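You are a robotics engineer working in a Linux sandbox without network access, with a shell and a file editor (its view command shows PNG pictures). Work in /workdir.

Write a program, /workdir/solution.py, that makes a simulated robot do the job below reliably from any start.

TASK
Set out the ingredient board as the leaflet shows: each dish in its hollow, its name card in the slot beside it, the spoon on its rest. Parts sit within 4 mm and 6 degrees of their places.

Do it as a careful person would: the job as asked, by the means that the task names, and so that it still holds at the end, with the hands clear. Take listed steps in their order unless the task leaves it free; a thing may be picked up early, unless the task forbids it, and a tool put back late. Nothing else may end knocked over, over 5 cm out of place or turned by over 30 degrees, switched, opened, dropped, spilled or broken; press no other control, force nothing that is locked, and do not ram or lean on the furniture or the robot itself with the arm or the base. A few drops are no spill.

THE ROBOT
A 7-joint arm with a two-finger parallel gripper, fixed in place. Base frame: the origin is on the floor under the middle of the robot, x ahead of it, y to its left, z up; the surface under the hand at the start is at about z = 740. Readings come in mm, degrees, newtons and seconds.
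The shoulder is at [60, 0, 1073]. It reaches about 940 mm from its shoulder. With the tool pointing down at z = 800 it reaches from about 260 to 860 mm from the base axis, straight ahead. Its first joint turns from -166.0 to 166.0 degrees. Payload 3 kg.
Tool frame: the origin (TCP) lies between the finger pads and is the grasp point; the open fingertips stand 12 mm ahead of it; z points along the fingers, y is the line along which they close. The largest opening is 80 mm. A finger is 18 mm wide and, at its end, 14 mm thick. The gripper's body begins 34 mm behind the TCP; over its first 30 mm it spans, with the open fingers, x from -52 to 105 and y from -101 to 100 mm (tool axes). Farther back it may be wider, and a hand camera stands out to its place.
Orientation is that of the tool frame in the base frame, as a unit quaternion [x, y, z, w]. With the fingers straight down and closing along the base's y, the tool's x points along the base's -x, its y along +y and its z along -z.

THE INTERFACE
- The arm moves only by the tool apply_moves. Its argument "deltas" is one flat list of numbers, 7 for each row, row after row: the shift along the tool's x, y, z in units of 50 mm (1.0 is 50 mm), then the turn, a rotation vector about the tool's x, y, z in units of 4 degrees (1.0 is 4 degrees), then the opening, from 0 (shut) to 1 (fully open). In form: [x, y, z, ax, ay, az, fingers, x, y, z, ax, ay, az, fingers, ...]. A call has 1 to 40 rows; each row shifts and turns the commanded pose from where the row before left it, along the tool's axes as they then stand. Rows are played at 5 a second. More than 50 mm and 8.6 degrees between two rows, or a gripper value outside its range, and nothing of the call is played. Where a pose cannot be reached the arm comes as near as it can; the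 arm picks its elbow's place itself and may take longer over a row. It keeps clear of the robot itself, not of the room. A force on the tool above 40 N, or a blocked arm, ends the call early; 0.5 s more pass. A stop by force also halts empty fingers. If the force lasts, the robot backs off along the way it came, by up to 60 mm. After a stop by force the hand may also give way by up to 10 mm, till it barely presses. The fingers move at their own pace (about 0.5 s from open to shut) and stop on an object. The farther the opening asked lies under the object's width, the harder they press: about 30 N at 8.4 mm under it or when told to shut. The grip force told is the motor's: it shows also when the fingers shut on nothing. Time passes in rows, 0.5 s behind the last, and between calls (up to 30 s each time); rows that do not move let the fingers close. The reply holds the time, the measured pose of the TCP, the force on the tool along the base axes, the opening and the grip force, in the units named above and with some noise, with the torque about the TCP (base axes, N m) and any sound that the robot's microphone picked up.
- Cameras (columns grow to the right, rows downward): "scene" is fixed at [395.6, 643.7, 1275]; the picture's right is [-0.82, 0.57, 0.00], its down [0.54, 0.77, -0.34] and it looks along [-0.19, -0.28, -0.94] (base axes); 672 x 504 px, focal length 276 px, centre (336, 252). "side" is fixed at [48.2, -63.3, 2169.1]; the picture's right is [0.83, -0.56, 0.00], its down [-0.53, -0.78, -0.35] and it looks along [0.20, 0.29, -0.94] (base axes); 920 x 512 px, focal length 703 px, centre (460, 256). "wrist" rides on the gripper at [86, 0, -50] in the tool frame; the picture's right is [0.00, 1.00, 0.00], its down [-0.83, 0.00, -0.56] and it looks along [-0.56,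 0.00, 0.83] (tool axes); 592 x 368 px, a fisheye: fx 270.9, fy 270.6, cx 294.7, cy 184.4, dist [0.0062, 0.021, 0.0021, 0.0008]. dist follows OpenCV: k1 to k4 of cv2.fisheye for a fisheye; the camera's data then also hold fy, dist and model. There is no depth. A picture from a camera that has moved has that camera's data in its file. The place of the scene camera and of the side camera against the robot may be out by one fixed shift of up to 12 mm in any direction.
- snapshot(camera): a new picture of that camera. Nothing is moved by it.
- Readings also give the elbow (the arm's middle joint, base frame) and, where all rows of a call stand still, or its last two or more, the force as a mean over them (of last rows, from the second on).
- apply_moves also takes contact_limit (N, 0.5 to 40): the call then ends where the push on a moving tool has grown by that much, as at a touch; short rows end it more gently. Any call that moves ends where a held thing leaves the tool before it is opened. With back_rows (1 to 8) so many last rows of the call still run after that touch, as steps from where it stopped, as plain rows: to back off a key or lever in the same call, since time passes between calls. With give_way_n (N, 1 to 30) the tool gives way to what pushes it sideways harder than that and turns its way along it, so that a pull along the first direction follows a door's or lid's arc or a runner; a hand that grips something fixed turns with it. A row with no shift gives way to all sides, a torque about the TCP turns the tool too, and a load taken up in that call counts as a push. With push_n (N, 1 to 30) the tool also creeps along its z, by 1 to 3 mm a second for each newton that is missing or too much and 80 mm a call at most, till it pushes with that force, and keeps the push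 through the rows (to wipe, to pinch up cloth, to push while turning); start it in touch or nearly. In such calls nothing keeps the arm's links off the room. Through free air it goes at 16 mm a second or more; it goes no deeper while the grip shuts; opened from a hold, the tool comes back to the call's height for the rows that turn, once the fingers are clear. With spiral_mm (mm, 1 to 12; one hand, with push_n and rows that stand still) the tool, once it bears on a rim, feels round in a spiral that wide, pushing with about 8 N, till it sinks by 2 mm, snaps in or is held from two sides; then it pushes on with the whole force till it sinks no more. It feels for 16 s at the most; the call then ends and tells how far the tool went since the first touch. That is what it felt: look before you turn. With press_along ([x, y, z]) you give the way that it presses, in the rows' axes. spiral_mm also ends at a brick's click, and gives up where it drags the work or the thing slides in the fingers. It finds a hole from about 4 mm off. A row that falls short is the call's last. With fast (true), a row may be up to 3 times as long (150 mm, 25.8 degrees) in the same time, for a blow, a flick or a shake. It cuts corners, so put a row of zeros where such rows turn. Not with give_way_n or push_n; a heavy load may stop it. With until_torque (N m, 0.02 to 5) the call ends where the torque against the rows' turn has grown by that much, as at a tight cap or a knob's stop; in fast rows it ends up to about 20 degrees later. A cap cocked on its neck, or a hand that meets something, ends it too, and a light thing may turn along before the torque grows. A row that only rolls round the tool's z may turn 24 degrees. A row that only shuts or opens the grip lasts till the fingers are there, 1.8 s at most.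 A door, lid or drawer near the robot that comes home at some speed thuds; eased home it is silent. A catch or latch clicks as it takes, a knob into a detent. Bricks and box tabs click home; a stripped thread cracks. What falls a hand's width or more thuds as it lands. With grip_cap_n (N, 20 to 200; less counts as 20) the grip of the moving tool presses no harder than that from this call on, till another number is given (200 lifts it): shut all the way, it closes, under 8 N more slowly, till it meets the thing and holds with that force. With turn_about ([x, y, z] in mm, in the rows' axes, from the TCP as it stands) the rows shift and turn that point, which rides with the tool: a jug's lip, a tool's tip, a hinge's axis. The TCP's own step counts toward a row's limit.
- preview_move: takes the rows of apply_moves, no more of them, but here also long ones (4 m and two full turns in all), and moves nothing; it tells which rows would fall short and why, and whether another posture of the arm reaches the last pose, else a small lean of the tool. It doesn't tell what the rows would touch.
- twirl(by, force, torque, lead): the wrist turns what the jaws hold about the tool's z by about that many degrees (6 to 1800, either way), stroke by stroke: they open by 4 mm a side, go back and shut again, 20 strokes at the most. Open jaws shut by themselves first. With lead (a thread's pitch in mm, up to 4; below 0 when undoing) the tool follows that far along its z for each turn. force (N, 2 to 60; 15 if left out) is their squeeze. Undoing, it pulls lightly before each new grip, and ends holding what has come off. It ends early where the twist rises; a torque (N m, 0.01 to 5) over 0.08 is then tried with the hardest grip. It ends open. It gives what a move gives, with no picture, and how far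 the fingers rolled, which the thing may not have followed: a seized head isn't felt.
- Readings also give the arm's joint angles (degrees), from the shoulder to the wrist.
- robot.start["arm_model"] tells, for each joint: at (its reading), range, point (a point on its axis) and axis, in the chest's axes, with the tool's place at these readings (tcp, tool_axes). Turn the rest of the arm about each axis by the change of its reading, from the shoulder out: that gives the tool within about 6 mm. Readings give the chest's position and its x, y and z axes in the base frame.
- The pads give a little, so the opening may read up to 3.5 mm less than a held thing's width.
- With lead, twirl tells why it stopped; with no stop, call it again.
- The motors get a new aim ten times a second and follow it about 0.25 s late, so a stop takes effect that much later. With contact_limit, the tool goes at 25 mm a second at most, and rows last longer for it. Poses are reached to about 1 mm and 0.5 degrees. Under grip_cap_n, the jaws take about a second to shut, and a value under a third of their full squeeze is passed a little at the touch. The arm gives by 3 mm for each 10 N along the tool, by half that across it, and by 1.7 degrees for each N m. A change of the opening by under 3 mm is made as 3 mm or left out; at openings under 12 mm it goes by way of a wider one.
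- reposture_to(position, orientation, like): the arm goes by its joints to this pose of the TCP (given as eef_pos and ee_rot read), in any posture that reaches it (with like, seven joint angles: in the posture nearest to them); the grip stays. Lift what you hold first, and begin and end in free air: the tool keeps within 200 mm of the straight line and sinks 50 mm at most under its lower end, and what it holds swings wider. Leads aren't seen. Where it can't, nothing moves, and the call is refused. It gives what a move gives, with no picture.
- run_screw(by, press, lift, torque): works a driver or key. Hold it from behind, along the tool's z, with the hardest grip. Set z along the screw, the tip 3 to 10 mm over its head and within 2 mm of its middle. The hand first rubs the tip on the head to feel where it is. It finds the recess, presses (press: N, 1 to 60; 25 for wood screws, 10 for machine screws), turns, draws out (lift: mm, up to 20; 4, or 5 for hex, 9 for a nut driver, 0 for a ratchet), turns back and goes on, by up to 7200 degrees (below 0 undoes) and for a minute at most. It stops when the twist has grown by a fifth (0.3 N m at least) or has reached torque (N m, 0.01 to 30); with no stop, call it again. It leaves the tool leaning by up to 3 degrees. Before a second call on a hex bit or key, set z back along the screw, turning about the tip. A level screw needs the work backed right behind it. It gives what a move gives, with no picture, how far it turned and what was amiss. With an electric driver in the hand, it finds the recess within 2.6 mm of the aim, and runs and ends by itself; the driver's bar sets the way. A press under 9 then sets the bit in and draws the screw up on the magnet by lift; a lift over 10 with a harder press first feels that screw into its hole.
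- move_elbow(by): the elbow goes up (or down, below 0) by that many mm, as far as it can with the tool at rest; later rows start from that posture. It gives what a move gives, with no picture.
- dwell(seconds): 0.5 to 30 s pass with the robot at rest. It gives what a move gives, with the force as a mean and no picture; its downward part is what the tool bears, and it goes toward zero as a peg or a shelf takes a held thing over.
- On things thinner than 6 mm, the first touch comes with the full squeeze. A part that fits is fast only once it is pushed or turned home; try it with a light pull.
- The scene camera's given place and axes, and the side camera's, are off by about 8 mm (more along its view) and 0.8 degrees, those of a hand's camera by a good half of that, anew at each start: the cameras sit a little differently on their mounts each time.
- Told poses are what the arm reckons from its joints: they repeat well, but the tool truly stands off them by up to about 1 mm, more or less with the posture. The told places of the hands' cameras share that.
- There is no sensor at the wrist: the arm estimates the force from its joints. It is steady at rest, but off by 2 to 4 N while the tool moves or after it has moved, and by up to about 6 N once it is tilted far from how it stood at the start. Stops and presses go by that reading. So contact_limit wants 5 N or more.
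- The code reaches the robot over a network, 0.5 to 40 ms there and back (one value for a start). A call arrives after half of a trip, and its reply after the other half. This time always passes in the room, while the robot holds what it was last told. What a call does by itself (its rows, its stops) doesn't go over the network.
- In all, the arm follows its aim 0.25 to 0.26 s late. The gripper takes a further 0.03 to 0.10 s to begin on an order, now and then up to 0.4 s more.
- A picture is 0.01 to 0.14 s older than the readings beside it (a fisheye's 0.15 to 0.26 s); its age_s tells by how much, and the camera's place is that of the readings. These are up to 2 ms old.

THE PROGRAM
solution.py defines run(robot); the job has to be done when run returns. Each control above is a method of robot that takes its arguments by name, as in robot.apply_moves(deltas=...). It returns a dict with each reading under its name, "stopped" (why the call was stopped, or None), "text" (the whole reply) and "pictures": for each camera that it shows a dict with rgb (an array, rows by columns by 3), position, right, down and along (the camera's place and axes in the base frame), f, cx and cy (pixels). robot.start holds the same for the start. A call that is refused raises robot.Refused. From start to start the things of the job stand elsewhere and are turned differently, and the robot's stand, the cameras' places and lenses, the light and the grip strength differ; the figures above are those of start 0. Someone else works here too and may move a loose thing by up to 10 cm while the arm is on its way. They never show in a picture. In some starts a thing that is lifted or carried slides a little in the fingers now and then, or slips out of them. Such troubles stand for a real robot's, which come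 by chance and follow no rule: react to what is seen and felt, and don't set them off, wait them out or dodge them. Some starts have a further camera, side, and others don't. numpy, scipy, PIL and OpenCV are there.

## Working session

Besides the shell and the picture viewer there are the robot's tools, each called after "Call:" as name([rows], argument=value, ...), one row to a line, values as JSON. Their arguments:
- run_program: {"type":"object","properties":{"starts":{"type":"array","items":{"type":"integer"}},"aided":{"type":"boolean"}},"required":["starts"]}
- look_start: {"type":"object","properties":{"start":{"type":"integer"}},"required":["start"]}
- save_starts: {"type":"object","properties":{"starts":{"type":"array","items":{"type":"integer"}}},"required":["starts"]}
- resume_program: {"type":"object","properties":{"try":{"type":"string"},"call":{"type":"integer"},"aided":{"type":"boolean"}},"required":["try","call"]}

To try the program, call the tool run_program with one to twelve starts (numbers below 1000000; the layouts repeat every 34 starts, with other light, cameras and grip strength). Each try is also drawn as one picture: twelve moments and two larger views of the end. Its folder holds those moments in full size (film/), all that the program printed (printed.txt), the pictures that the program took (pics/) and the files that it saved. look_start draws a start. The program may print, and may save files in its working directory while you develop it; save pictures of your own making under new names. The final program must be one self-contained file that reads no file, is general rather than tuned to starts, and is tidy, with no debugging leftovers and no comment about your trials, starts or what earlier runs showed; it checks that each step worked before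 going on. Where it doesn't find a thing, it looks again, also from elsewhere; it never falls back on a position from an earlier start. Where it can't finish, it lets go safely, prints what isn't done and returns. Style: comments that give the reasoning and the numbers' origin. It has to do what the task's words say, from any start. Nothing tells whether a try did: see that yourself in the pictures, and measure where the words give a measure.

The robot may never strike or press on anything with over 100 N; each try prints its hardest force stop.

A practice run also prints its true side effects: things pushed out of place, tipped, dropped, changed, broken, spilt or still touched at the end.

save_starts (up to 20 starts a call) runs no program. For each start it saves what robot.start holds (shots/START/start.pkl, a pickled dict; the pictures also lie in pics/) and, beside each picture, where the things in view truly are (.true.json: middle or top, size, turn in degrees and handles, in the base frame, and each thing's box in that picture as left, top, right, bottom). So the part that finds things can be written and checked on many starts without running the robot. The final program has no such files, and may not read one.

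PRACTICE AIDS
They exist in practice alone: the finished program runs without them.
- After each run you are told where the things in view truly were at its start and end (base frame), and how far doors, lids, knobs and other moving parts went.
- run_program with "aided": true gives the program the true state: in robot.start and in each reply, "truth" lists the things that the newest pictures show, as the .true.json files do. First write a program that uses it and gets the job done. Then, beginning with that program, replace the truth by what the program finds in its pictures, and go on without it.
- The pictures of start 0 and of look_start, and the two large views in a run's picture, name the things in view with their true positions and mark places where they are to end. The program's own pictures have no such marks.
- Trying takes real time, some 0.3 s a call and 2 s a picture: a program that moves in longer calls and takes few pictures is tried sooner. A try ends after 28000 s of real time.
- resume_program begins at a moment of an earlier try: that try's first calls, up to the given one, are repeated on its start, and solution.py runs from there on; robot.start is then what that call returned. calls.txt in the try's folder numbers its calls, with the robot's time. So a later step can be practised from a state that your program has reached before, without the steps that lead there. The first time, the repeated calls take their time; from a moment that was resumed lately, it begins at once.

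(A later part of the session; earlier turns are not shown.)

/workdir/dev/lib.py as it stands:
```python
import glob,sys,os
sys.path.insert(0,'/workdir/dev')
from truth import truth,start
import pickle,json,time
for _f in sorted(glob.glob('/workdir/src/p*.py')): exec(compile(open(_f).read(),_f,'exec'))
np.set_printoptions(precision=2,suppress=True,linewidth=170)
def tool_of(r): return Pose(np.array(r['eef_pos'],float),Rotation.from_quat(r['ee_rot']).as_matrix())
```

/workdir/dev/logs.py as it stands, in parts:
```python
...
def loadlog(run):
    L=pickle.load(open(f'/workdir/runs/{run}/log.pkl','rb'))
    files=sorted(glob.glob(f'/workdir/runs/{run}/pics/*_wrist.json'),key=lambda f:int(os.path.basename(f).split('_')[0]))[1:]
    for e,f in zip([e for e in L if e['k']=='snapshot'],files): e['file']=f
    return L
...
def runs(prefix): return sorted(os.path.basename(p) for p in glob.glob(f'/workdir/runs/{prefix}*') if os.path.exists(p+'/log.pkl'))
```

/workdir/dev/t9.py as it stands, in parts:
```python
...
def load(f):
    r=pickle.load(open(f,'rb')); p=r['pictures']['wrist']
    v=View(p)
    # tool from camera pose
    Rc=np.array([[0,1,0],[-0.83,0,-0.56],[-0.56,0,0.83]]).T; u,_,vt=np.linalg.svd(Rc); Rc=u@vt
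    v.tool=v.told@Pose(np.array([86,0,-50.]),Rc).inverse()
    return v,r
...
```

View /workdir/v/s.png

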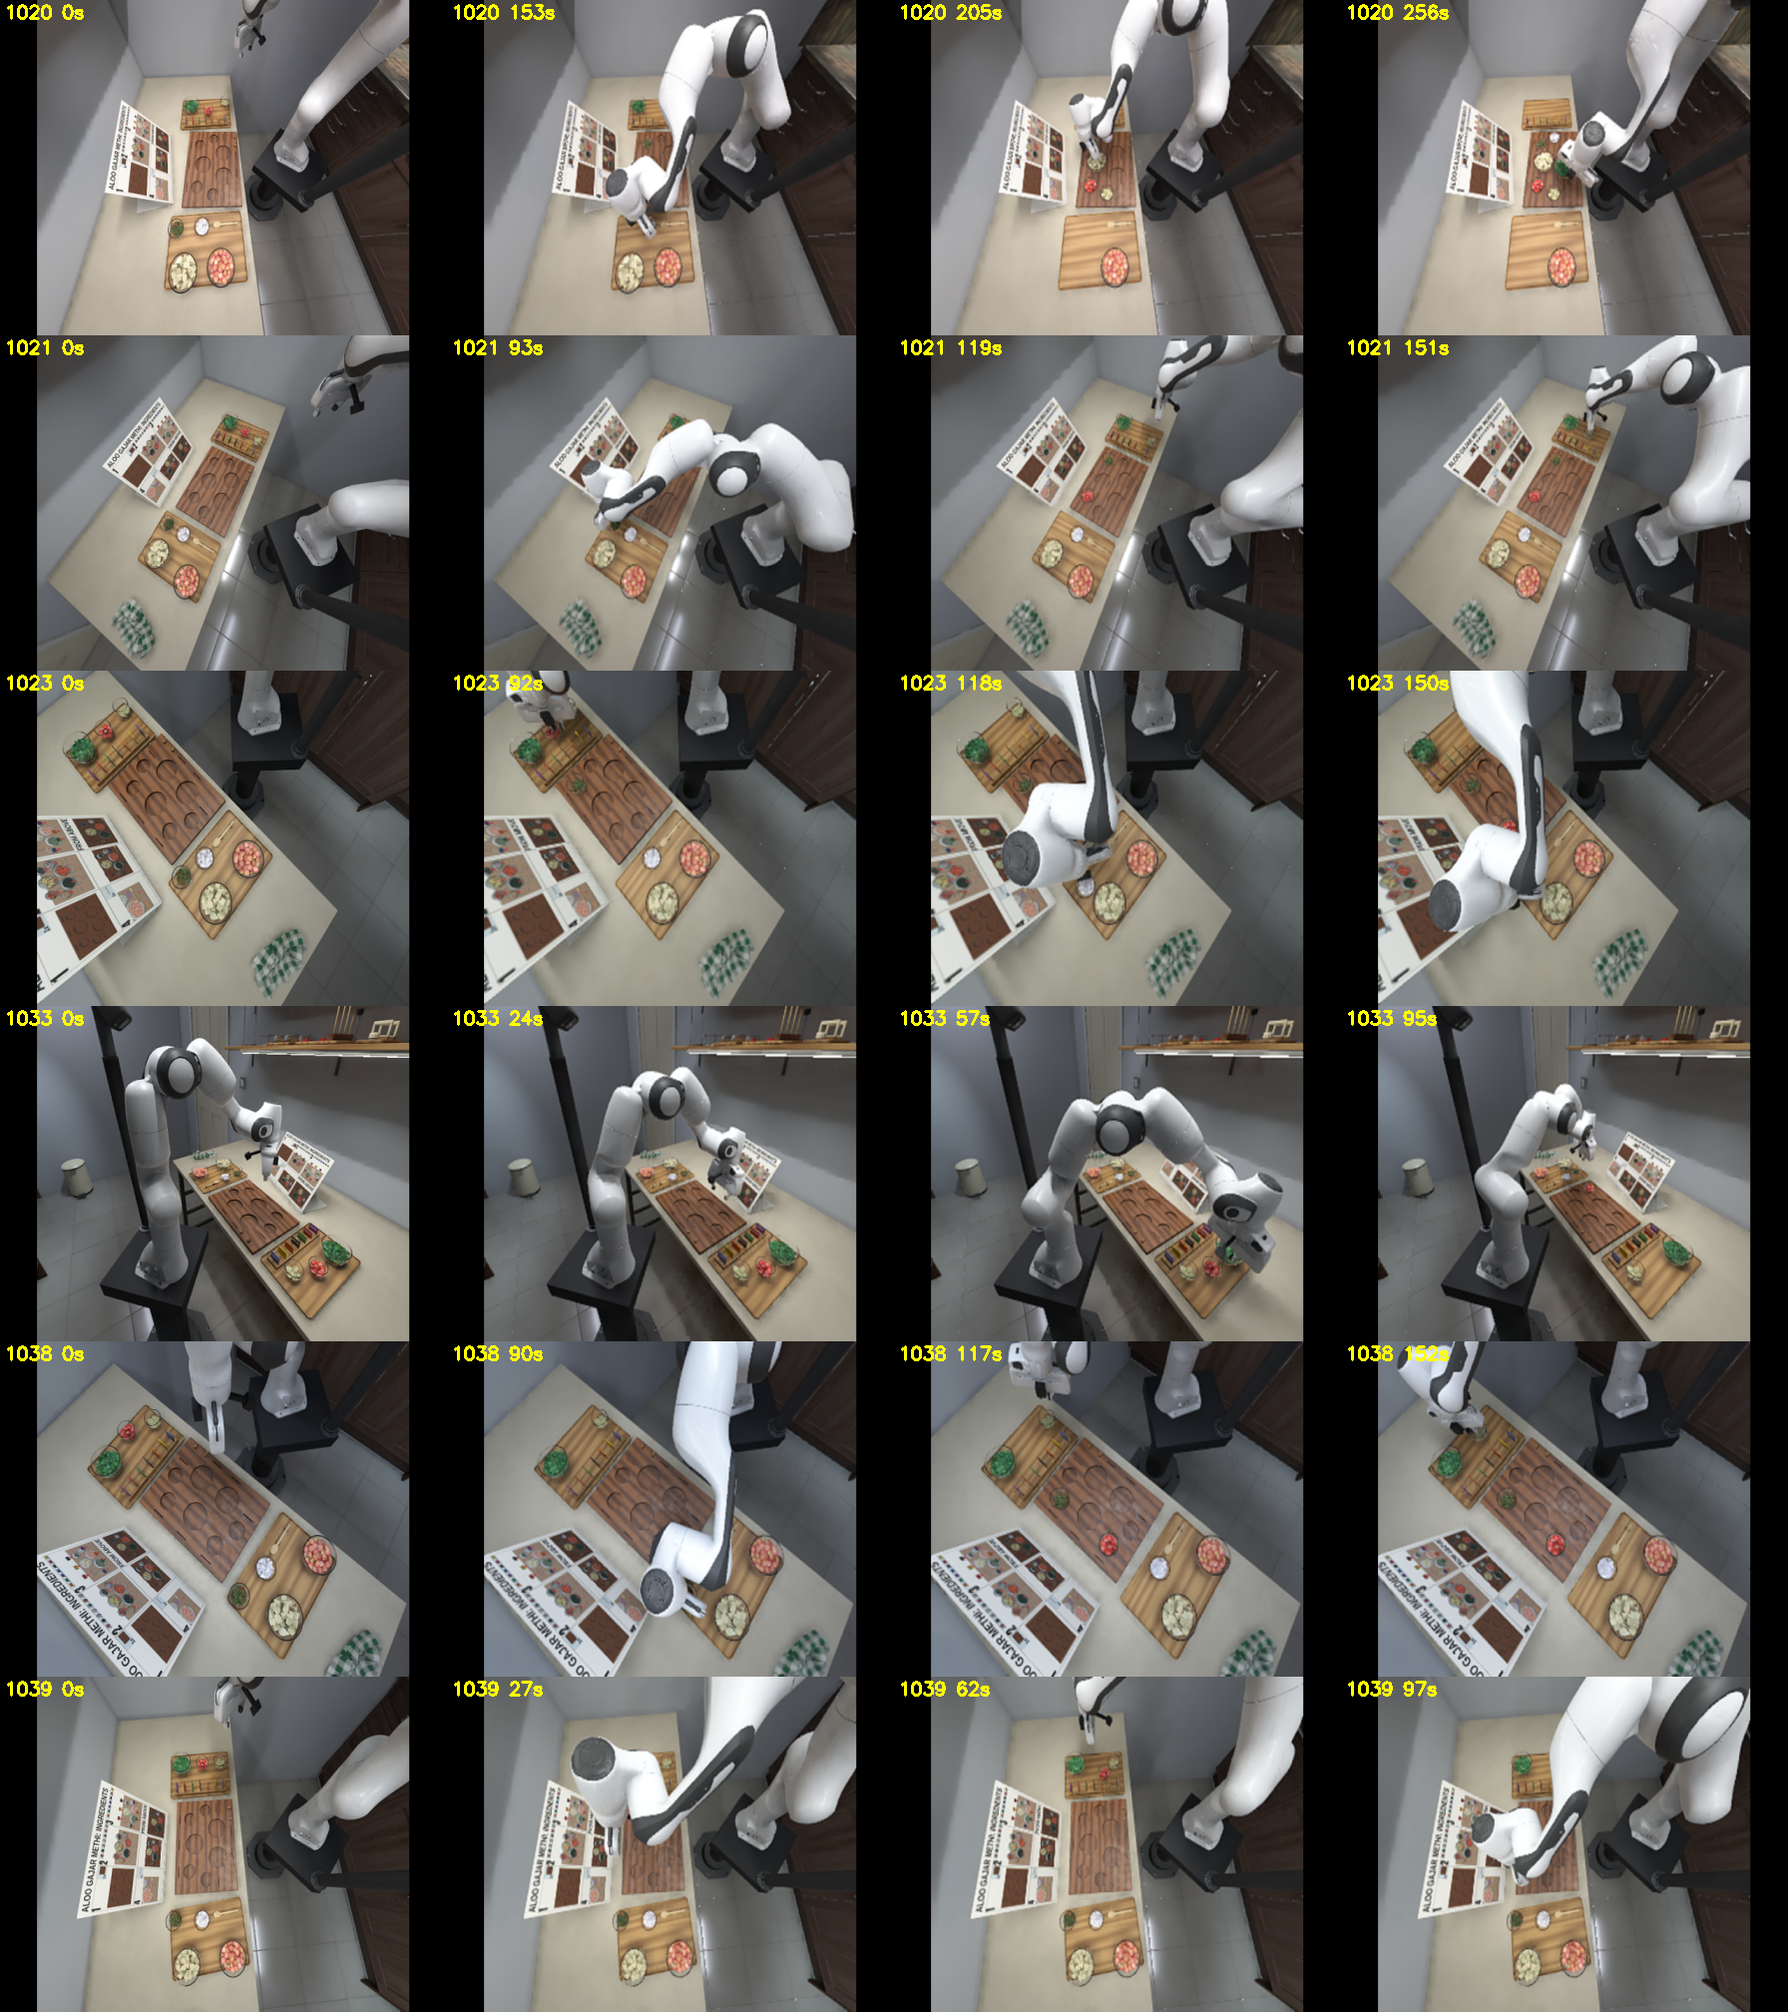

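Call:
run_program(starts=[1022,1024,1027,1029,1031,1032,1035,1037,1040,1041,1042])

```text
start 1022: the program ran to its end; ended at 641 s after 445 calls; force stops 0; side effects: none; picture: runs/031_start1022/film.png
truly, at the start (base frame, mm): ingredient board middle [396.0, 425.0, 756.0], turned -45.0 degrees; pointing spoon middle [94.0, 573.0, 754.0], turned 41.0 degrees; potato portion dish middle [135.0, 808.0, 771.0], turned 93.0 degrees; potato name card middle [540.0, 151.0, 765.0], turned -46.0 degrees; tomato portion dish middle [709.0, 74.0, 765.0], turned -71.0 degrees; tomato name card middle [671.0, 279.0, 765.0], turned -46.0 degrees; chilli portion dish middle [248.0, 711.0, 765.0], turned 42.0 degrees; chilli name card middle [605.0, 215.0, 765.0], turned -46.0 degrees; ginger portion dish middle [565.0, 46.0, 765.0], turned -103.0 degrees; ginger name card middle [507.0, 118.0, 765.0], turned -46.0 degrees; onion portion dish middle [179.0, 654.0, 765.0], turned -49.0 degrees; onion name card middle [704.0, 311.0, 765.0], turned -46.0 degrees; fenugreek portion dish middle [772.0, 199.0, 771.0], turned -46.0 degrees; fenugreek name card middle [638.0, 247.0, 765.0], turned -46.0 degrees; carrot portion dish middle [-23.0, 666.0, 771.0], turned -18.0 degrees; carrot name card middle [573.0, 183.0, 765.0], turned -46.0 degrees
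truly, at the end (base frame, mm): ingredient board middle [396.0, 425.0, 756.0], turned -45.0 degrees; pointing spoon middle [398.0, 214.0, 768.0], turned -46.0 degrees; potato portion dish middle [440.0, 468.0, 775.0], turned 92.0 degrees; potato name card middle [500.0, 526.0, 769.0], turned -45.0 degrees; tomato portion dish middle [371.0, 574.0, 769.0], turned -68.0 degrees; tomato name card middle [411.0, 616.0, 769.0], turned -45.0 degrees; chilli portion dish middle [546.0, 396.0, 769.0], turned 41.0 degrees; chilli name card middle [587.0, 437.0, 769.0], turned -45.0 degrees; ginger portion dish middle [277.0, 539.0, 769.0], turned -92.0 degrees; ginger name card middle [227.0, 502.0, 769.0], turned -45.0 degrees; onion portion dish middle [510.0, 305.0, 769.0], turned -49.0 degrees; onion name card middle [472.0, 254.0, 769.0], turned -46.0 degrees; fenugreek portion dish middle [300.0, 428.0, 775.0], turned -47.0 degrees; fenugreek name card middle [253.0, 361.0, 769.0], turned -45.0 degrees; carrot portion dish middle [398.0, 330.0, 775.0], turned -29.0 degrees; carrot name card middle [327.0, 286.0, 769.0], turned -45.0 degrees
The board is set out.

start 1024: the program ran to its end; ended at 957 s after 642 calls; force stops 0; side effects: none; picture: runs/031_start1024/film.png
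truly, at the start (base frame, mm): ingredient board middle [421.0, -386.0, 756.0], turned 46.0 degrees; pointing spoon middle [599.0, -134.0, 754.0], turned -44.0 degrees; potato portion dish middle [822.0, -167.0, 771.0], turned -134.0 degrees; potato name card middle [177.0, -569.0, 765.0], turned -135.0 degrees; tomato portion dish middle [138.0, -711.0, 765.0], turned -135.0 degrees; tomato name card middle [308.0, -699.0, 765.0], turned -135.0 degrees; chilli portion dish middle [764.0, -287.0, 765.0], turned -134.0 degrees; chilli name card middle [243.0, -634.0, 765.0], turned -135.0 degrees; ginger portion dish middle [21.0, -648.0, 765.0], turned -103.0 degrees; ginger name card middle [145.0, -537.0, 765.0], turned -135.0 degrees; onion portion dish middle [688.0, -212.0, 765.0], turned -134.0 degrees; onion name card middle [340.0, -732.0, 765.0], turned -135.0 degrees; fenugreek portion dish middle [228.0, -801.0, 771.0], turned -135.0 degrees; fenugreek name card middle [275.0, -667.0, 765.0], turned -135.0 degrees; carrot portion dish middle [670.0, -17.0, 771.0], turned -45.0 degrees; carrot name card middle [210.0, -602.0, 765.0], turned -135.0 degrees
truly, at the end (base frame, mm): ingredient board middle [421.0, -386.0, 756.0], turned 46.0 degrees; pointing spoon middle [632.0, -381.0, 768.0], turned 45.0 degrees; potato portion dish middle [378.0, -344.0, 775.0], turned -133.0 degrees; potato name card middle [316.0, -285.0, 769.0], turned 46.0 degrees; tomato portion dish middle [271.0, -415.0, 769.0], turned -136.0 degrees; tomato name card middle [230.0, -374.0, 769.0], turned 46.0 degrees; chilli portion dish middle [446.0, -237.0, 769.0], turned -134.0 degrees; chilli name card middle [405.0, -194.0, 769.0], turned 46.0 degrees; ginger portion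 dish middle [309.0, -507.0, 769.0], turned -41.0 degrees; ginger name card middle [346.0, -557.0, 769.0], turned 46.0 degrees; onion portion dish middle [539.0, -271.0, 769.0], turned -133.0 degrees; onion name card middle [590.0, -308.0, 769.0], turned 46.0 degrees; fenugreek portion dish middle [421.0, -481.0, 775.0], turned -136.0 degrees; fenugreek name card middle [486.0, -528.0, 769.0], turned 45.0 degrees; carrot portion dish middle [516.0, -383.0, 775.0], turned -47.0 degrees; carrot name card middle [560.0, -453.0, 769.0], turned 46.0 degrees
ginger dish: the board is not where it was
ginger dish: the board is not where it was
ginger dish: the board is not where it was
ginger dish: the board is not where it was
ginger dish: it is not where it was
The board is set out.

start 1027: the program ran to its end; ended at 743 s after 516 calls; force stops 0; side effects: none; picture: runs/031_start1027/film.png
truly, at the start (base frame, mm): ingredient board middle [511.0, 402.0, 756.0], turned -48.0 degrees; pointing spoon middle [241.0, 569.0, 754.0], turned 44.0 degrees; potato portion dish middle [253.0, 782.0, 771.0], turned -10.0 degrees; potato name card middle [675.0, 142.0, 765.0], turned -45.0 degrees; tomato portion dish middle [822.0, 81.0, 765.0], turned 124.0 degrees; tomato name card middle [805.0, 272.0, 765.0], turned -45.0 degrees; chilli portion dish middle [400.0, 728.0, 765.0], turned -46.0 degrees; chilli name card middle [740.0, 207.0, 765.0], turned -45.0 degrees; ginger portion dish middle [740.0, 26.0, 765.0], turned -45.0 degrees; ginger name card middle [643.0, 110.0, 765.0], turned -45.0 degrees; onion portion dish middle [322.0, 654.0, 765.0], turned -46.0 degrees; onion name card middle [838.0, 305.0, 765.0], turned -45.0 degrees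; fenugreek portion dish middle [907.0, 193.0, 771.0], turned -45.0 degrees; fenugreek name card middle [773.0, 240.0, 765.0], turned -45.0 degrees; carrot portion dish middle [128.0, 650.0, 771.0], turned 33.0 degrees; carrot name card middle [708.0, 175.0, 765.0], turned -45.0 degrees
truly, at the end (base frame, mm): ingredient board middle [511.0, 402.0, 756.0], turned -48.0 degrees; pointing spoon middle [502.0, 191.0, 768.0], turned -48.0 degrees; potato portion dish middle [554.0, 440.0, 775.0], turned -8.0 degrees; potato name card middle [618.0, 499.0, 769.0], turned -48.0 degrees; tomato portion dish middle [492.0, 553.0, 769.0], turned 125.0 degrees; tomato name card middle [536.0, 592.0, 769.0], turned -48.0 degrees; chilli portion dish middle [659.0, 366.0, 769.0], turned -56.0 degrees; chilli name card middle [702.0, 405.0, 769.0], turned -48.0 degrees; ginger portion dish middle [399.0, 523.0, 769.0], turned -45.0 degrees; ginger name card middle [345.0, 487.0, 769.0], turned -48.0 degrees; onion portion dish middle [618.0, 277.0, 769.0], turned -47.0 degrees; onion name card middle [578.0, 227.0, 769.0], turned -48.0 degrees; fenugreek portion dish middle [416.0, 409.0, 775.0], turned -47.0 degrees; fenugreek name card middle [366.0, 346.0, 769.0], turned -48.0 degrees; carrot portion dish middle [507.0, 308.0, 775.0], turned 35.0 degrees; carrot name card middle [435.0, 266.0, 769.0], turned -48.0 degrees
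tomato card: a move was stopped: stopped in row 12: the held thing left the tool; the commanded pose is now the measured one
The board is set out.

start 1029: the program ran to its end; ended at 620 s after 431 calls; force stops 0; side effects: none; picture: runs/031_start1029/film.png
truly, at the start (base frame, mm): ingredient board middle [439.0, 248.0, 756.0], turned -45.0 degrees; pointing spoon middle [184.0, 409.0, 754.0], turned 47.0 degrees; potato portion dish middle [192.0, 612.0, 771.0], turned -122.0 degrees; potato name card middle [610.0, 9.0, 765.0], turned -46.0 degrees; tomato portion dish middle [751.0, -33.0, 765.0], turned -46.0 degrees; tomato name card middle [742.0, 137.0, 765.0], turned -46.0 degrees; chilli portion dish middle [346.0, 580.0, 765.0], turned -110.0 degrees; chilli name card middle [676.0, 73.0, 765.0], turned -46.0 degrees; ginger portion dish middle [705.0, -132.0, 765.0], turned -142.0 degrees; ginger name card middle [577.0, -23.0, 765.0], turned -46.0 degrees; onion portion dish middle [261.0, 499.0, 765.0], turned -43.0 degrees; onion name card middle [775.0, 169.0, 765.0], turned -46.0 degrees; fenugreek portion dish middle [843.0, 56.0, 771.0], turned -46.0 degrees; fenugreek name card middle [709.0, 105.0, 765.0], turned -46.0 degrees; carrot portion dish middle [77.0, 462.0, 771.0], turned -7.0 degrees; carrot name card middle [643.0, 41.0, 765.0], turned -46.0 degrees
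truly, at the end (base frame, mm): ingredient board middle [439.0, 248.0, 756.0], turned -45.0 degrees; pointing spoon middle [443.0, 36.0, 768.0], turned -45.0 degrees; potato portion dish middle [482.0, 290.0, 775.0], turned -123.0 degrees; potato name card middle [541.0, 351.0, 769.0], turned -45.0 degrees; tomato portion dish middle [412.0, 397.0, 769.0], turned -46.0 degrees; tomato name card middle [452.0, 439.0, 769.0], turned -45.0 degrees; chilli portion dish middle [590.0, 221.0, 769.0], turned -91.0 degrees; chilli name card middle [631.0, 262.0, 769.0], turned -45.0 degrees; ginger portion dish middle [320.0, 363.0, 769.0], turned -141.0 degrees; ginger name card middle [269.0, 324.0, 769.0], turned -45.0 degrees; onion portion dish middle [553.0, 128.0, 769.0], turned -39.0 degrees; onion name card middle [516.0, 78.0, 769.0], turned -45.0 degrees; fenugreek portion dish middle [345.0, 251.0, 775.0], turned -41.0 degrees; fenugreek name card middle [297.0, 183.0, 769.0], turned -45.0 degrees; carrot portion dish middle [441.0, 152.0, 775.0], turned -28.0 degrees; carrot name card middle [371.0, 109.0, 769.0], turned -45.0 degrees
The board is set out.

start 1031: the program ran to its end; ended at 652 s after 454 calls; force stops 0; side effects: none; picture: runs/031_start1031/film.png
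truly, at the start (base frame, mm): ingredient board middle [576.0, 392.0, 756.0], turned -42.0 degrees; pointing spoon middle [270.0, 523.0, 754.0], turned 43.0 degrees; potato portion dish middle [270.0, 729.0, 771.0], turned 54.0 degrees; potato name card middle [711.0, 107.0, 765.0], turned -45.0 degrees; tomato portion dish middle [852.0, 67.0, 765.0], turned -45.0 degrees; tomato name card middle [841.0, 237.0, 765.0], turned -45.0 degrees; chilli portion dish middle [466.0, 685.0, 765.0], turned 131.0 degrees; chilli name card middle [776.0, 172.0, 765.0], turned -45.0 degrees; ginger portion dish middle [757.0, 13.0, 765.0], turned 116.0 degrees; ginger name card middle [678.0, 74.0, 765.0], turned -45.0 degrees; onion portion dish middle [353.0, 608.0, 765.0], turned -47.0 degrees; onion name card middle [873.0, 269.0, 765.0], turned -45.0 degrees; fenugreek portion dish middle [943.0, 158.0, 771.0], turned -45.0 degrees; fenugreek name card middle [808.0, 204.0, 765.0], turned -45.0 degrees; carrot portion dish middle [160.0, 590.0, 771.0], turned 115.0 degrees; carrot name card middle [743.0, 139.0, 765.0], turned -45.0 degrees
truly, at the end (base frame, mm): ingredient board middle [576.0, 392.0, 756.0], turned -42.0 degrees; pointing spoon middle [590.0, 182.0, 768.0], turned -42.0 degrees; potato portion dish middle [615.0, 436.0, 775.0], turned 54.0 degrees; potato name card middle [674.0, 499.0, 769.0], turned -42.0 degrees; tomato portion dish middle [543.0, 541.0, 769.0], turned -46.0 degrees; tomato name card middle [581.0, 583.0, 769.0], turned -42.0 degrees; chilli portion dish middle [727.0, 371.0, 769.0], turned 130.0 degrees; chilli name card middle [766.0, 415.0, 769.0], turned -42.0 degrees; ginger portion dish middle [453.0, 500.0, 769.0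], turned 114.0 degrees; ginger name card middle [402.0, 461.0, 769.0], turned -42.0 degrees; onion portion dish middle [695.0, 280.0, 769.0], turned -48.0 degrees; onion name card middle [661.0, 225.0, 769.0], turned 137.0 degrees; fenugreek portion dish middle [481.0, 389.0, 775.0], turned -45.0 degrees; fenugreek name card middle [437.0, 321.0, 769.0], turned -43.0 degrees; carrot portion dish middle [583.0, 297.0, 775.0], turned 114.0 degrees; carrot name card middle [515.0, 249.0, 769.0], turned -42.0 degrees
The board is set out.

start 1032: the program ran to its end; ended at 589 s after 407 calls; force stops 0; side effects: none; picture: runs/031_start1032/film.png
truly, at the start (base frame, mm): ingredient board middle [421.0, 459.0, 756.0], turned -44.0 degrees; pointing spoon middle [146.0, 598.0, 754.0], turned 47.0 degrees; potato portion dish middle [157.0, 803.0, 771.0], turned -139.0 degrees; potato name card middle [564.0, 186.0, 765.0], turned -45.0 degrees; tomato portion dish middle [705.0, 147.0, 765.0], turned -45.0 degrees; tomato name card middle [693.0, 317.0, 765.0], turned -45.0 degrees; chilli portion dish middle [299.0, 763.0, 765.0], turned -43.0 degrees; chilli name card middle [628.0, 252.0, 765.0], turned -45.0 degrees; ginger portion dish middle [659.0, 29.0, 765.0], turned 48.0 degrees; ginger name card middle [531.0, 153.0, 765.0], turned -45.0 degrees; onion portion dish middle [224.0, 687.0, 765.0], turned -43.0 degrees; onion name card middle [725.0, 350.0, 765.0], turned -45.0 degrees; fenugreek portion dish middle [795.0, 239.0, 771.0], turned -45.0 degrees; fenugreek name card middle [661.0, 284.0, 765.0], turned -45.0 degrees; carrot portion dish middle [14.0, 672.0, 771.0], turned 8.0 degrees; carrot name card middle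 [596.0, 219.0, 765.0], turned -45.0 degrees
truly, at the end (base frame, mm): ingredient board middle [421.0, 459.0, 756.0], turned -44.0 degrees; pointing spoon middle [427.0, 248.0, 768.0], turned -45.0 degrees; potato portion dish middle [462.0, 501.0, 775.0], turned -146.0 degrees; potato name card middle [522.0, 563.0, 769.0], turned -44.0 degrees; tomato portion dish middle [392.0, 608.0, 769.0], turned -48.0 degrees; tomato name card middle [433.0, 650.0, 769.0], turned -44.0 degrees; chilli portion dish middle [572.0, 434.0, 769.0], turned -44.0 degrees; chilli name card middle [613.0, 475.0, 769.0], turned -45.0 degrees; ginger portion dish middle [301.0, 573.0, 769.0], turned 47.0 degrees; ginger name card middle [251.0, 534.0, 769.0], turned -44.0 degrees; onion portion dish middle [538.0, 342.0, 769.0], turned -42.0 degrees; onion name card middle [501.0, 289.0, 769.0], turned -44.0 degrees; fenugreek portion dish middle [326.0, 460.0, 775.0], turned -45.0 degrees; fenugreek name card middle [280.0, 394.0, 769.0], turned -44.0 degrees; carrot portion dish middle [423.0, 364.0, 775.0], turned 12.0 degrees; carrot name card middle [355.0, 320.0, 769.0], turned -44.0 degrees
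The board is set out.

start 1035: the program ran to its end; ended at 587 s after 407 calls; force stops 0; side effects: none; picture: runs/031_start1035/film.png
truly, at the start (base frame, mm): ingredient board middle [469.0, 421.0, 756.0], turned -44.0 degrees; pointing spoon middle [161.0, 573.0, 754.0], turned 43.0 degrees; potato portion dish middle [183.0, 763.0, 771.0], turned 53.0 degrees; potato name card middle [605.0, 142.0, 765.0], turned -45.0 degrees; tomato portion dish middle [746.0, 103.0, 765.0], turned -45.0 degrees; tomato name card middle [735.0, 272.0, 765.0], turned -45.0 degrees; chilli portion dish middle [324.0, 728.0, 765.0], turned -47.0 degrees; chilli name card middle [670.0, 207.0, 765.0], turned -45.0 degrees; ginger portion dish middle [668.0, -6.0, 765.0], turned 103.0 degrees; ginger name card middle [572.0, 110.0, 765.0], turned -45.0 degrees; onion portion dish middle [270.0, 646.0, 765.0], turned -48.0 degrees; onion name card middle [767.0, 305.0, 765.0], turned -45.0 degrees; fenugreek portion dish middle [837.0, 193.0, 771.0], turned -45.0 degrees; fenugreek name card middle [702.0, 240.0, 765.0], turned -45.0 degrees; carrot portion dish middle [63.0, 648.0, 771.0], turned 106.0 degrees; carrot name card middle [637.0, 175.0, 765.0], turned -45.0 degrees
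truly, at the end (base frame, mm): ingredient board middle [469.0, 421.0, 756.0], turned -44.0 degrees; pointing spoon middle [479.0, 211.0, 768.0], turned -44.0 degrees; potato portion dish middle [510.0, 464.0, 775.0], turned 54.0 degrees; potato name card middle [569.0, 526.0, 769.0], turned -44.0 degrees; tomato portion dish middle [439.0, 570.0, 769.0], turned -45.0 degrees; tomato name card middle [478.0, 612.0, 769.0], turned -44.0 degrees; chilli portion dish middle [621.0, 397.0, 769.0], turned -47.0 degrees; chilli name card middle [660.0, 440.0, 769.0], turned -43.0 degrees; ginger portion dish middle [349.0, 532.0, 769.0], turned 101.0 degrees; ginger name card middle [297.0, 493.0, 769.0], turned -43.0 degrees; onion portion dish middle [585.0, 305.0, 769.0], turned -48.0 degrees; onion name card middle [550.0, 253.0, 769.0], turned -43.0 degrees; fenugreek portion dish middle [375.0, 422.0, 775.0], turned -33.0 degrees; fenugreek name card middle [329.0, 354.0, 769.0], turned -44.0 degrees; carrot portion dish middle [475.0, 327.0, 775.0], turned 105.0 degrees; carrot name card middle [405.0, 281.0, 769.0], turned -44.0 degrees
The board is set out.

start 1037: the program ran to its end; ended at 645 s after 443 calls; force stops 0; side effects: none; picture: runs/031_start1037/film.png
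truly, at the start (base frame, mm): ingredient board middle [468.0, 417.0, 756.0], turned 131.0 degrees; pointing spoon middle [165.0, 549.0, 754.0], turned 45.0 degrees; potato portion dish middle [205.0, 771.0, 771.0], turned -45.0 degrees; potato name card middle [605.0, 142.0, 765.0], turned -45.0 degrees; tomato portion dish middle [746.0, 103.0, 765.0], turned -45.0 degrees; tomato name card middle [735.0, 272.0, 765.0], turned -45.0 degrees; chilli portion dish middle [323.0, 709.0, 765.0], turned -45.0 degrees; chilli name card middle [670.0, 207.0, 765.0], turned -45.0 degrees; ginger portion dish middle [686.0, -4.0, 765.0], turned 130.0 degrees; ginger name card middle [572.0, 110.0, 765.0], turned -45.0 degrees; onion portion dish middle [273.0, 633.0, 765.0], turned 47.0 degrees; onion name card middle [767.0, 305.0, 765.0], turned -45.0 degrees; fenugreek portion dish middle [837.0, 193.0, 771.0], turned -45.0 degrees; fenugreek name card middle [702.0, 240.0, 765.0], turned -45.0 degrees; carrot portion dish middle [32.0, 637.0, 771.0], turned -18.0 degrees; carrot name card middle [637.0, 175.0, 765.0], turned -45.0 degrees
truly, at the end (base frame, mm): ingredient board middle [468.0, 417.0, 756.0], turned 131.0 degrees; pointing spoon middle [478.0, 626.0, 768.0], turned 131.0 degrees; potato portion dish middle [423.0, 378.0, 775.0], turned -46.0 degrees; potato name card middle [360.0, 320.0, 769.0], turned 131.0 degrees; tomato portion dish middle [485.0, 266.0, 769.0], turned -47.0 degrees; tomato name card middle [442.0, 227.0, 769.0], turned 131.0 degrees; chilli portion dish middle [320.0, 454.0, 769.0], turned -47.0 degrees; chilli name card middle [277.0, 415.0, 769.0], turned 131.0 degrees; ginger portion dish middle [578.0, 295.0, 769.0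], turned 130.0 degrees; ginger name card middle [633.0, 330.0, 769.0], turned 132.0 degrees; onion portion dish middle [362.0, 544.0, 769.0], turned 45.0 degrees; onion name card middle [403.0, 592.0, 769.0], turned 131.0 degrees; fenugreek portion dish middle [563.0, 410.0, 775.0], turned -13.0 degrees; fenugreek name card middle [614.0, 472.0, 769.0], turned 131.0 degrees; carrot portion dish middle [471.0, 513.0, 775.0], turned -18.0 degrees; carrot name card middle [545.0, 551.0, 769.0], turned 132.0 degrees
The board is set out.

start 1040: the program ran to its end; ended at 621 s after 434 calls; force stops 0; side effects: none; picture: runs/031_start1040/film.png
truly, at the start (base frame, mm): ingredient board middle [299.0, 405.0, 756.0], turned -43.0 degrees; pointing spoon middle [32.0, 566.0, 754.0], turned 45.0 degrees; potato portion dish middle [70.0, 788.0, 771.0], turned -45.0 degrees; potato name card middle [463.0, 142.0, 765.0], turned -45.0 degrees; tomato portion dish middle [590.0, 118.0, 765.0], turned 54.0 degrees; tomato name card middle [593.0, 272.0, 765.0], turned -45.0 degrees; chilli portion dish middle [188.0, 727.0, 765.0], turned -45.0 degrees; chilli name card middle [528.0, 207.0, 765.0], turned -45.0 degrees; ginger portion dish middle [552.0, 0.0, 765.0], turned -141.0 degrees; ginger name card middle [431.0, 110.0, 765.0], turned -45.0 degrees; onion portion dish middle [111.0, 653.0, 765.0], turned -45.0 degrees; onion name card middle [626.0, 305.0, 765.0], turned -45.0 degrees; fenugreek portion dish middle [695.0, 193.0, 771.0], turned -45.0 degrees; fenugreek name card middle [561.0, 240.0, 765.0], turned -45.0 degrees; carrot portion dish middle [-52.0, 697.0, 771.0], turned -51.0 degrees; carrot name card middle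 [496.0, 175.0, 765.0], turned -45.0 degrees
truly, at the end (base frame, mm): ingredient board middle [299.0, 405.0, 756.0], turned -43.0 degrees; pointing spoon middle [310.0, 195.0, 768.0], turned -43.0 degrees; potato portion dish middle [339.0, 451.0, 775.0], turned -47.0 degrees; potato name card middle [397.0, 512.0, 769.0], turned -43.0 degrees; tomato portion dish middle [267.0, 555.0, 769.0], turned 58.0 degrees; tomato name card middle [307.0, 596.0, 769.0], turned -43.0 degrees; chilli portion dish middle [450.0, 383.0, 769.0], turned -45.0 degrees; chilli name card middle [490.0, 425.0, 769.0], turned -43.0 degrees; ginger portion dish middle [178.0, 516.0, 769.0], turned -142.0 degrees; ginger name card middle [127.0, 476.0, 769.0], turned -43.0 degrees; onion portion dish middle [418.0, 290.0, 769.0], turned -46.0 degrees; onion name card middle [382.0, 238.0, 769.0], turned -43.0 degrees; fenugreek portion dish middle [204.0, 405.0, 775.0], turned -47.0 degrees; fenugreek name card middle [160.0, 336.0, 769.0], turned -43.0 degrees; carrot portion dish middle [303.0, 309.0, 775.0], turned -78.0 degrees; carrot name card middle [235.0, 264.0, 769.0], turned -43.0 degrees
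The board is set out.

start 1041: the program ran to its end; ended at 585 s after 415 calls; force stops 0; side effects: none; picture: runs/031_start1041/film.png
truly, at the start (base frame, mm): ingredient board middle [512.0, 386.0, 756.0], turned -46.0 degrees; pointing spoon middle [246.0, 547.0, 754.0], turned 45.0 degrees; potato portion dish middle [287.0, 780.0, 771.0], turned -36.0 degrees; potato name card middle [675.0, 142.0, 765.0], turned -45.0 degrees; tomato portion dish middle [841.0, 60.0, 765.0], turned -57.0 degrees; tomato name card middle [805.0, 272.0, 765.0], turned -45.0 degrees; chilli portion dish middle [404.0, 707.0, 765.0], turned -45.0 degrees; chilli name card middle [740.0, 207.0, 765.0], turned -45.0 degrees; ginger portion dish middle [740.0, 26.0, 765.0], turned -45.0 degrees; ginger name card middle [643.0, 110.0, 765.0], turned -45.0 degrees; onion portion dish middle [326.0, 633.0, 765.0], turned -45.0 degrees; onion name card middle [838.0, 305.0, 765.0], turned -45.0 degrees; fenugreek portion dish middle [907.0, 193.0, 771.0], turned -45.0 degrees; fenugreek name card middle [773.0, 240.0, 765.0], turned -45.0 degrees; carrot portion dish middle [158.0, 643.0, 771.0], turned -45.0 degrees; carrot name card middle [708.0, 175.0, 765.0], turned -45.0 degrees
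truly, at the end (base frame, mm): ingredient board middle [512.0, 386.0, 756.0], turned -46.0 degrees; pointing spoon middle [512.0, 175.0, 768.0], turned -46.0 degrees; potato portion dish middle [555.0, 427.0, 775.0], turned -35.0 degrees; potato name card middle [616.0, 486.0, 769.0], turned -46.0 degrees; tomato portion dish middle [489.0, 536.0, 769.0], turned -58.0 degrees; tomato name card middle [529.0, 577.0, 769.0], turned -46.0 degrees; chilli portion dish middle [662.0, 355.0, 769.0], turned -6.0 degrees; chilli name card middle [703.0, 396.0, 769.0], turned -46.0 degrees; ginger portion dish middle [397.0, 503.0, 769.0], turned -46.0 degrees; ginger name card middle [344.0, 466.0, 769.0], turned -46.0 degrees; onion portion dish middle [624.0, 266.0, 769.0], turned -46.0 degrees; onion name card middle [586.0, 214.0, 769.0], turned -46.0 degrees; fenugreek portion dish middle [417.0, 389.0, 775.0], turned -47.0 degrees; fenugreek name card middle [369.0, 325.0, 769.0], turned -46.0 degrees; carrot portion dish middle [512.0, 291.0, 775.0], turned -45.0 degrees; carrot name card middle [441.0, 250.0, 769.0], turned -46.0 degrees
The board is set out.

start 1042: the program ran to its end; ended at 605 s after 421 calls; force stops 0; side effects: none; picture: runs/031_start1042/film.png
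truly, at the start (base frame, mm): ingredient board middle [424.0, 371.0, 756.0], turned -46.0 degrees; pointing spoon middle [137.0, 521.0, 754.0], turned 47.0 degrees; potato portion dish middle [155.0, 739.0, 771.0], turned -133.0 degrees; potato name card middle [569.0, 107.0, 765.0], turned -45.0 degrees; tomato portion dish middle [711.0, 67.0, 765.0], turned -45.0 degrees; tomato name card middle [699.0, 237.0, 765.0], turned -45.0 degrees; chilli portion dish middle [288.0, 687.0, 765.0], turned -43.0 degrees; chilli name card middle [634.0, 172.0, 765.0], turned -45.0 degrees; ginger portion dish middle [634.0, -9.0, 765.0], turned -45.0 degrees; ginger name card middle [537.0, 74.0, 765.0], turned -45.0 degrees; onion portion dish middle [214.0, 610.0, 765.0], turned -43.0 degrees; onion name card middle [732.0, 269.0, 765.0], turned -45.0 degrees; fenugreek portion dish middle [801.0, 158.0, 771.0], turned -45.0 degrees; fenugreek name card middle [667.0, 204.0, 765.0], turned -45.0 degrees; carrot portion dish middle [45.0, 613.0, 771.0], turned -43.0 degrees; carrot name card middle [602.0, 139.0, 765.0], turned -45.0 degrees
truly, at the end (base frame, mm): ingredient board middle [424.0, 371.0, 756.0], turned -46.0 degrees; pointing spoon middle [422.0, 160.0, 768.0], turned -46.0 degrees; potato portion dish middle [466.0, 414.0, 775.0], turned -131.0 degrees; potato name card middle [529.0, 472.0, 769.0], turned -46.0 degrees; tomato portion dish middle [399.0, 522.0, 769.0], turned -46.0 degrees; tomato name card middle [442.0, 561.0, 769.0], turned -46.0 degrees; chilli portion dish middle [574.0, 342.0, 769.0], turned -14.0 degrees; chilli name card middle [616.0, 381.0, 769.0], turned -46.0 degrees; ginger portion dish middle [307.0, 487.0, 769.0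], turned -46.0 degrees; ginger name card middle [255.0, 451.0, 769.0], turned -46.0 degrees; onion portion dish middle [537.0, 249.0, 769.0], turned -43.0 degrees; onion name card middle [498.0, 200.0, 769.0], turned -46.0 degrees; fenugreek portion dish middle [329.0, 376.0, 775.0], turned -44.0 degrees; fenugreek name card middle [281.0, 310.0, 769.0], turned -46.0 degrees; carrot portion dish middle [424.0, 278.0, 775.0], turned -31.0 degrees; carrot name card middle [354.0, 234.0, 769.0], turned -46.0 degrees
The board is set out.
```

```bash
cd /workdir && ls runs/031_start1024/pics | grep wrist.png | tr '\n' ' ' | cut -c1-1300; echo; cat runs/031_start1024/pics/003_wrist.json; python - <<'EOF'
import cv2,glob,numpy as np,os
f=sorted(glob.glob('runs/031_start1024/pics/*_wrist.png'))
ims=[]
for p in f[12:42]:
    im=cv2.imread(p); im=cv2.resize(im,(355,221),interpolation=cv2.INTER_AREA)
    cv2.putText(im,os.path.basename(p)[:3],(4,18),0,0.6,(0,255,255),2); ims.append(im)
cv2.imwrite('v/s.png',np.vstack([np.hstack(ims[i:i+5]) for i in range(0,30,5)]))
EOF
```

```text
000_wrist.png 003_wrist.png 007_wrist.png 010_wrist.png 014_wrist.png 018_wrist.png 022_wrist.png 025_wrist.png 029_wrist.png 032_wrist.png 036_wrist.png 039_wrist.png 043_wrist.png 047_wrist.png 056_wrist.png 060_wrist.png 062_wrist.png 074_wrist.png 077_wrist.png 081_wrist.png 084_wrist.png 088_wrist.png 091_wrist.png 095_wrist.png 099_wrist.png 108_wrist.png 111_wrist.png 113_wrist.png 124_wrist.png 127_wrist.png 131_wrist.png 134_wrist.png 138_wrist.png 141_wrist.png 145_wrist.png 149_wrist.png 157_wrist.png 160_wrist.png 162_wrist.png 173_wrist.png 176_wrist.png 179_wrist.png 182_wrist.png 186_wrist.png 189_wrist.png 192_wrist.png 197_wrist.png 205_wrist.png 208_wrist.png 210_wrist.png 220_wrist.png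 223_wrist.png 226_wrist.png 230_wrist.png 233_wrist.png 236_wrist.png 240_wrist.png 244_wrist.png 248_wrist.png 252_wrist.png 260_wrist.png 268_wrist.png 271_wrist.png 275_wrist.png 283_wrist.png 290_wrist.png 294_wrist.png 298_wrist.png 305_wrist.png 313_wrist.png 316_wrist.png 319_wrist.png 322_wrist.png 325_wrist.png 329_wrist.png 332_wrist.png 335_wrist.png 339_wrist.png 347_wrist.png 354_wrist.png 357_wrist.png 362_wrist.png 369_wrist.png 376_wrist.png 380_wrist.png 384_wrist.png 391_wrist.png 399_wrist.png 402_wrist.png 405_wrist.png 408_wrist.png 411_wrist.png 414_wrist.pn

{"position": [387.4, -360.7, 1088.8], "right": [0.6666, 0.7454, -0.0013], "down": [0.7454, -0.6665, 0.0084], "along": [0.0054, -0.0066, -1.0], "f": 270.9, "cx": 294.7, "cy": 184.4, "fy": 270.6, "dist": [0.0062, 0.021, 0.0021, 0.0008], "model": "fisheye", "age_s": 0.207}
```

View /workdir/v/s.png

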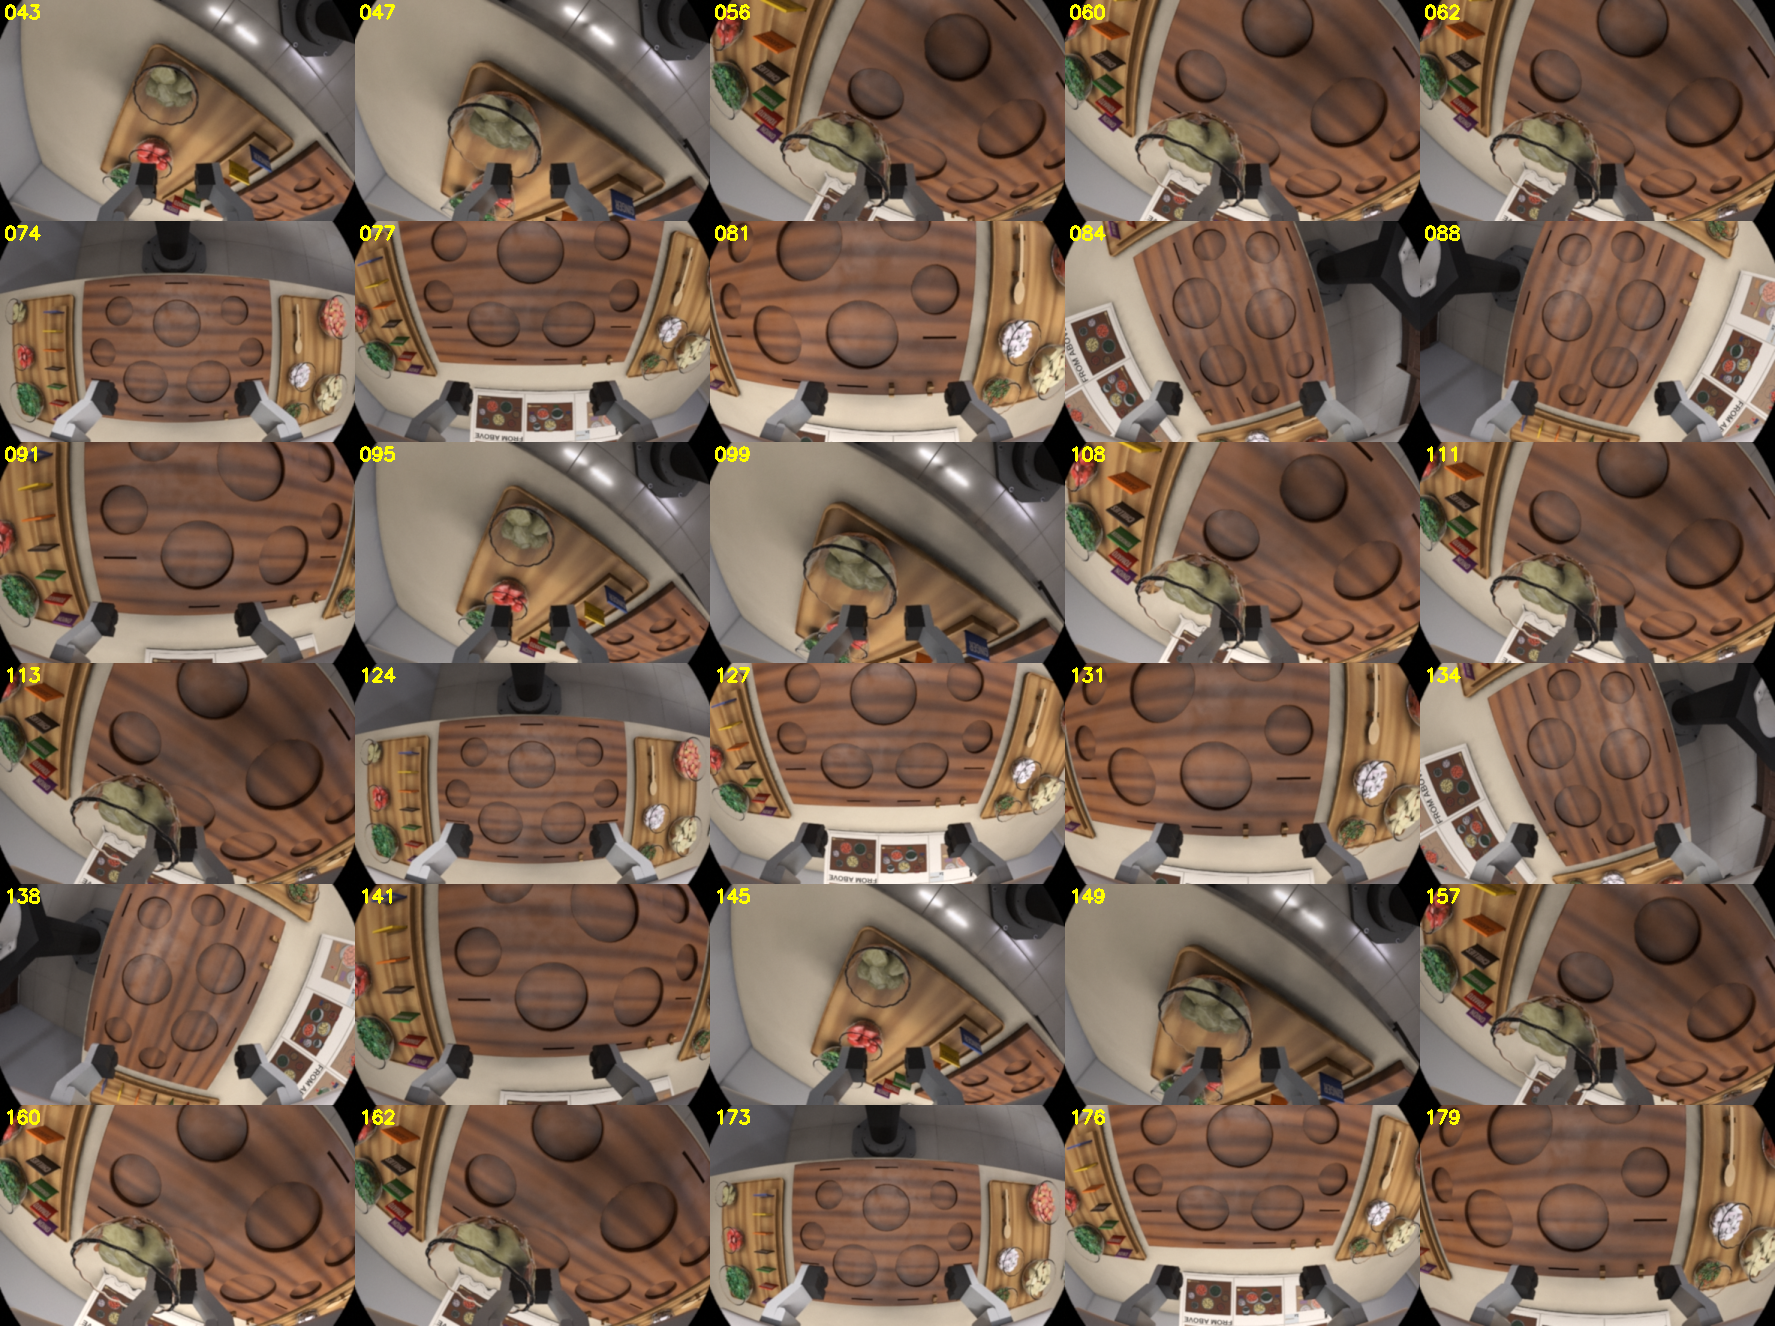

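```bash
cd /workdir && python - <<'EOF'
import cv2,glob,numpy as np,os
f=sorted(glob.glob('runs/031_start1027/pics/*_wrist.png'))
print(len(f),[os.path.basename(p)[:3] for p in f[40:100]])
ims=[]
for p in f[44:84]:
    im=cv2.imread(p); im=cv2.resize(im,(355,221),interpolation=cv2.INTER_AREA)
    cv2.putText(im,os.path.basename(p)[:3],(4,18),0,0.6,(0,255,255),2); ims.append(im)
cv2.imwrite('v/s.png',np.vstack([np.hstack(ims[i:i+5]) for i in range(0,40,5)]))
EOF
cd dev; python - <<'EOF'
from logs import *
for run in runs('0'):
    try: L=pickle.load(open(f'/workdir/runs/{run}/log.pkl','rb'))
    except Exception: continue
    if not L or 'T' not in L[0] or 'ingredient board' not in L[0]['T']: continue
    a,b=L[0]['T']['ingredient board'],L[-1]['T']['ingredient board']
    if np.abs(np.subtract(a['centre'],b['centre'])).max()>1.5: print(run,a['centre'],b['centre'])
EOF
```

```text
107 ['214', '217', '220', '223', '227', '231', '239', '244', '247', '250', '254', '258', '265', '275', '278', '281', '286', '293', '303', '306', '309', '313', '321', '330', '334', '343', '346', '349', '354', '361', '371', '374', '383', '386', '396', '399', '409', '412', '421', '424', '434', '437', '446', '449', '452', '457', '464', '473', '476', '480', '484', '491', '500', '503', '507', '511', '518', '527', '530', '534']
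027_start17 [468.0, 417.0, 756.0] [464.0, 432.0, 756.0]
```

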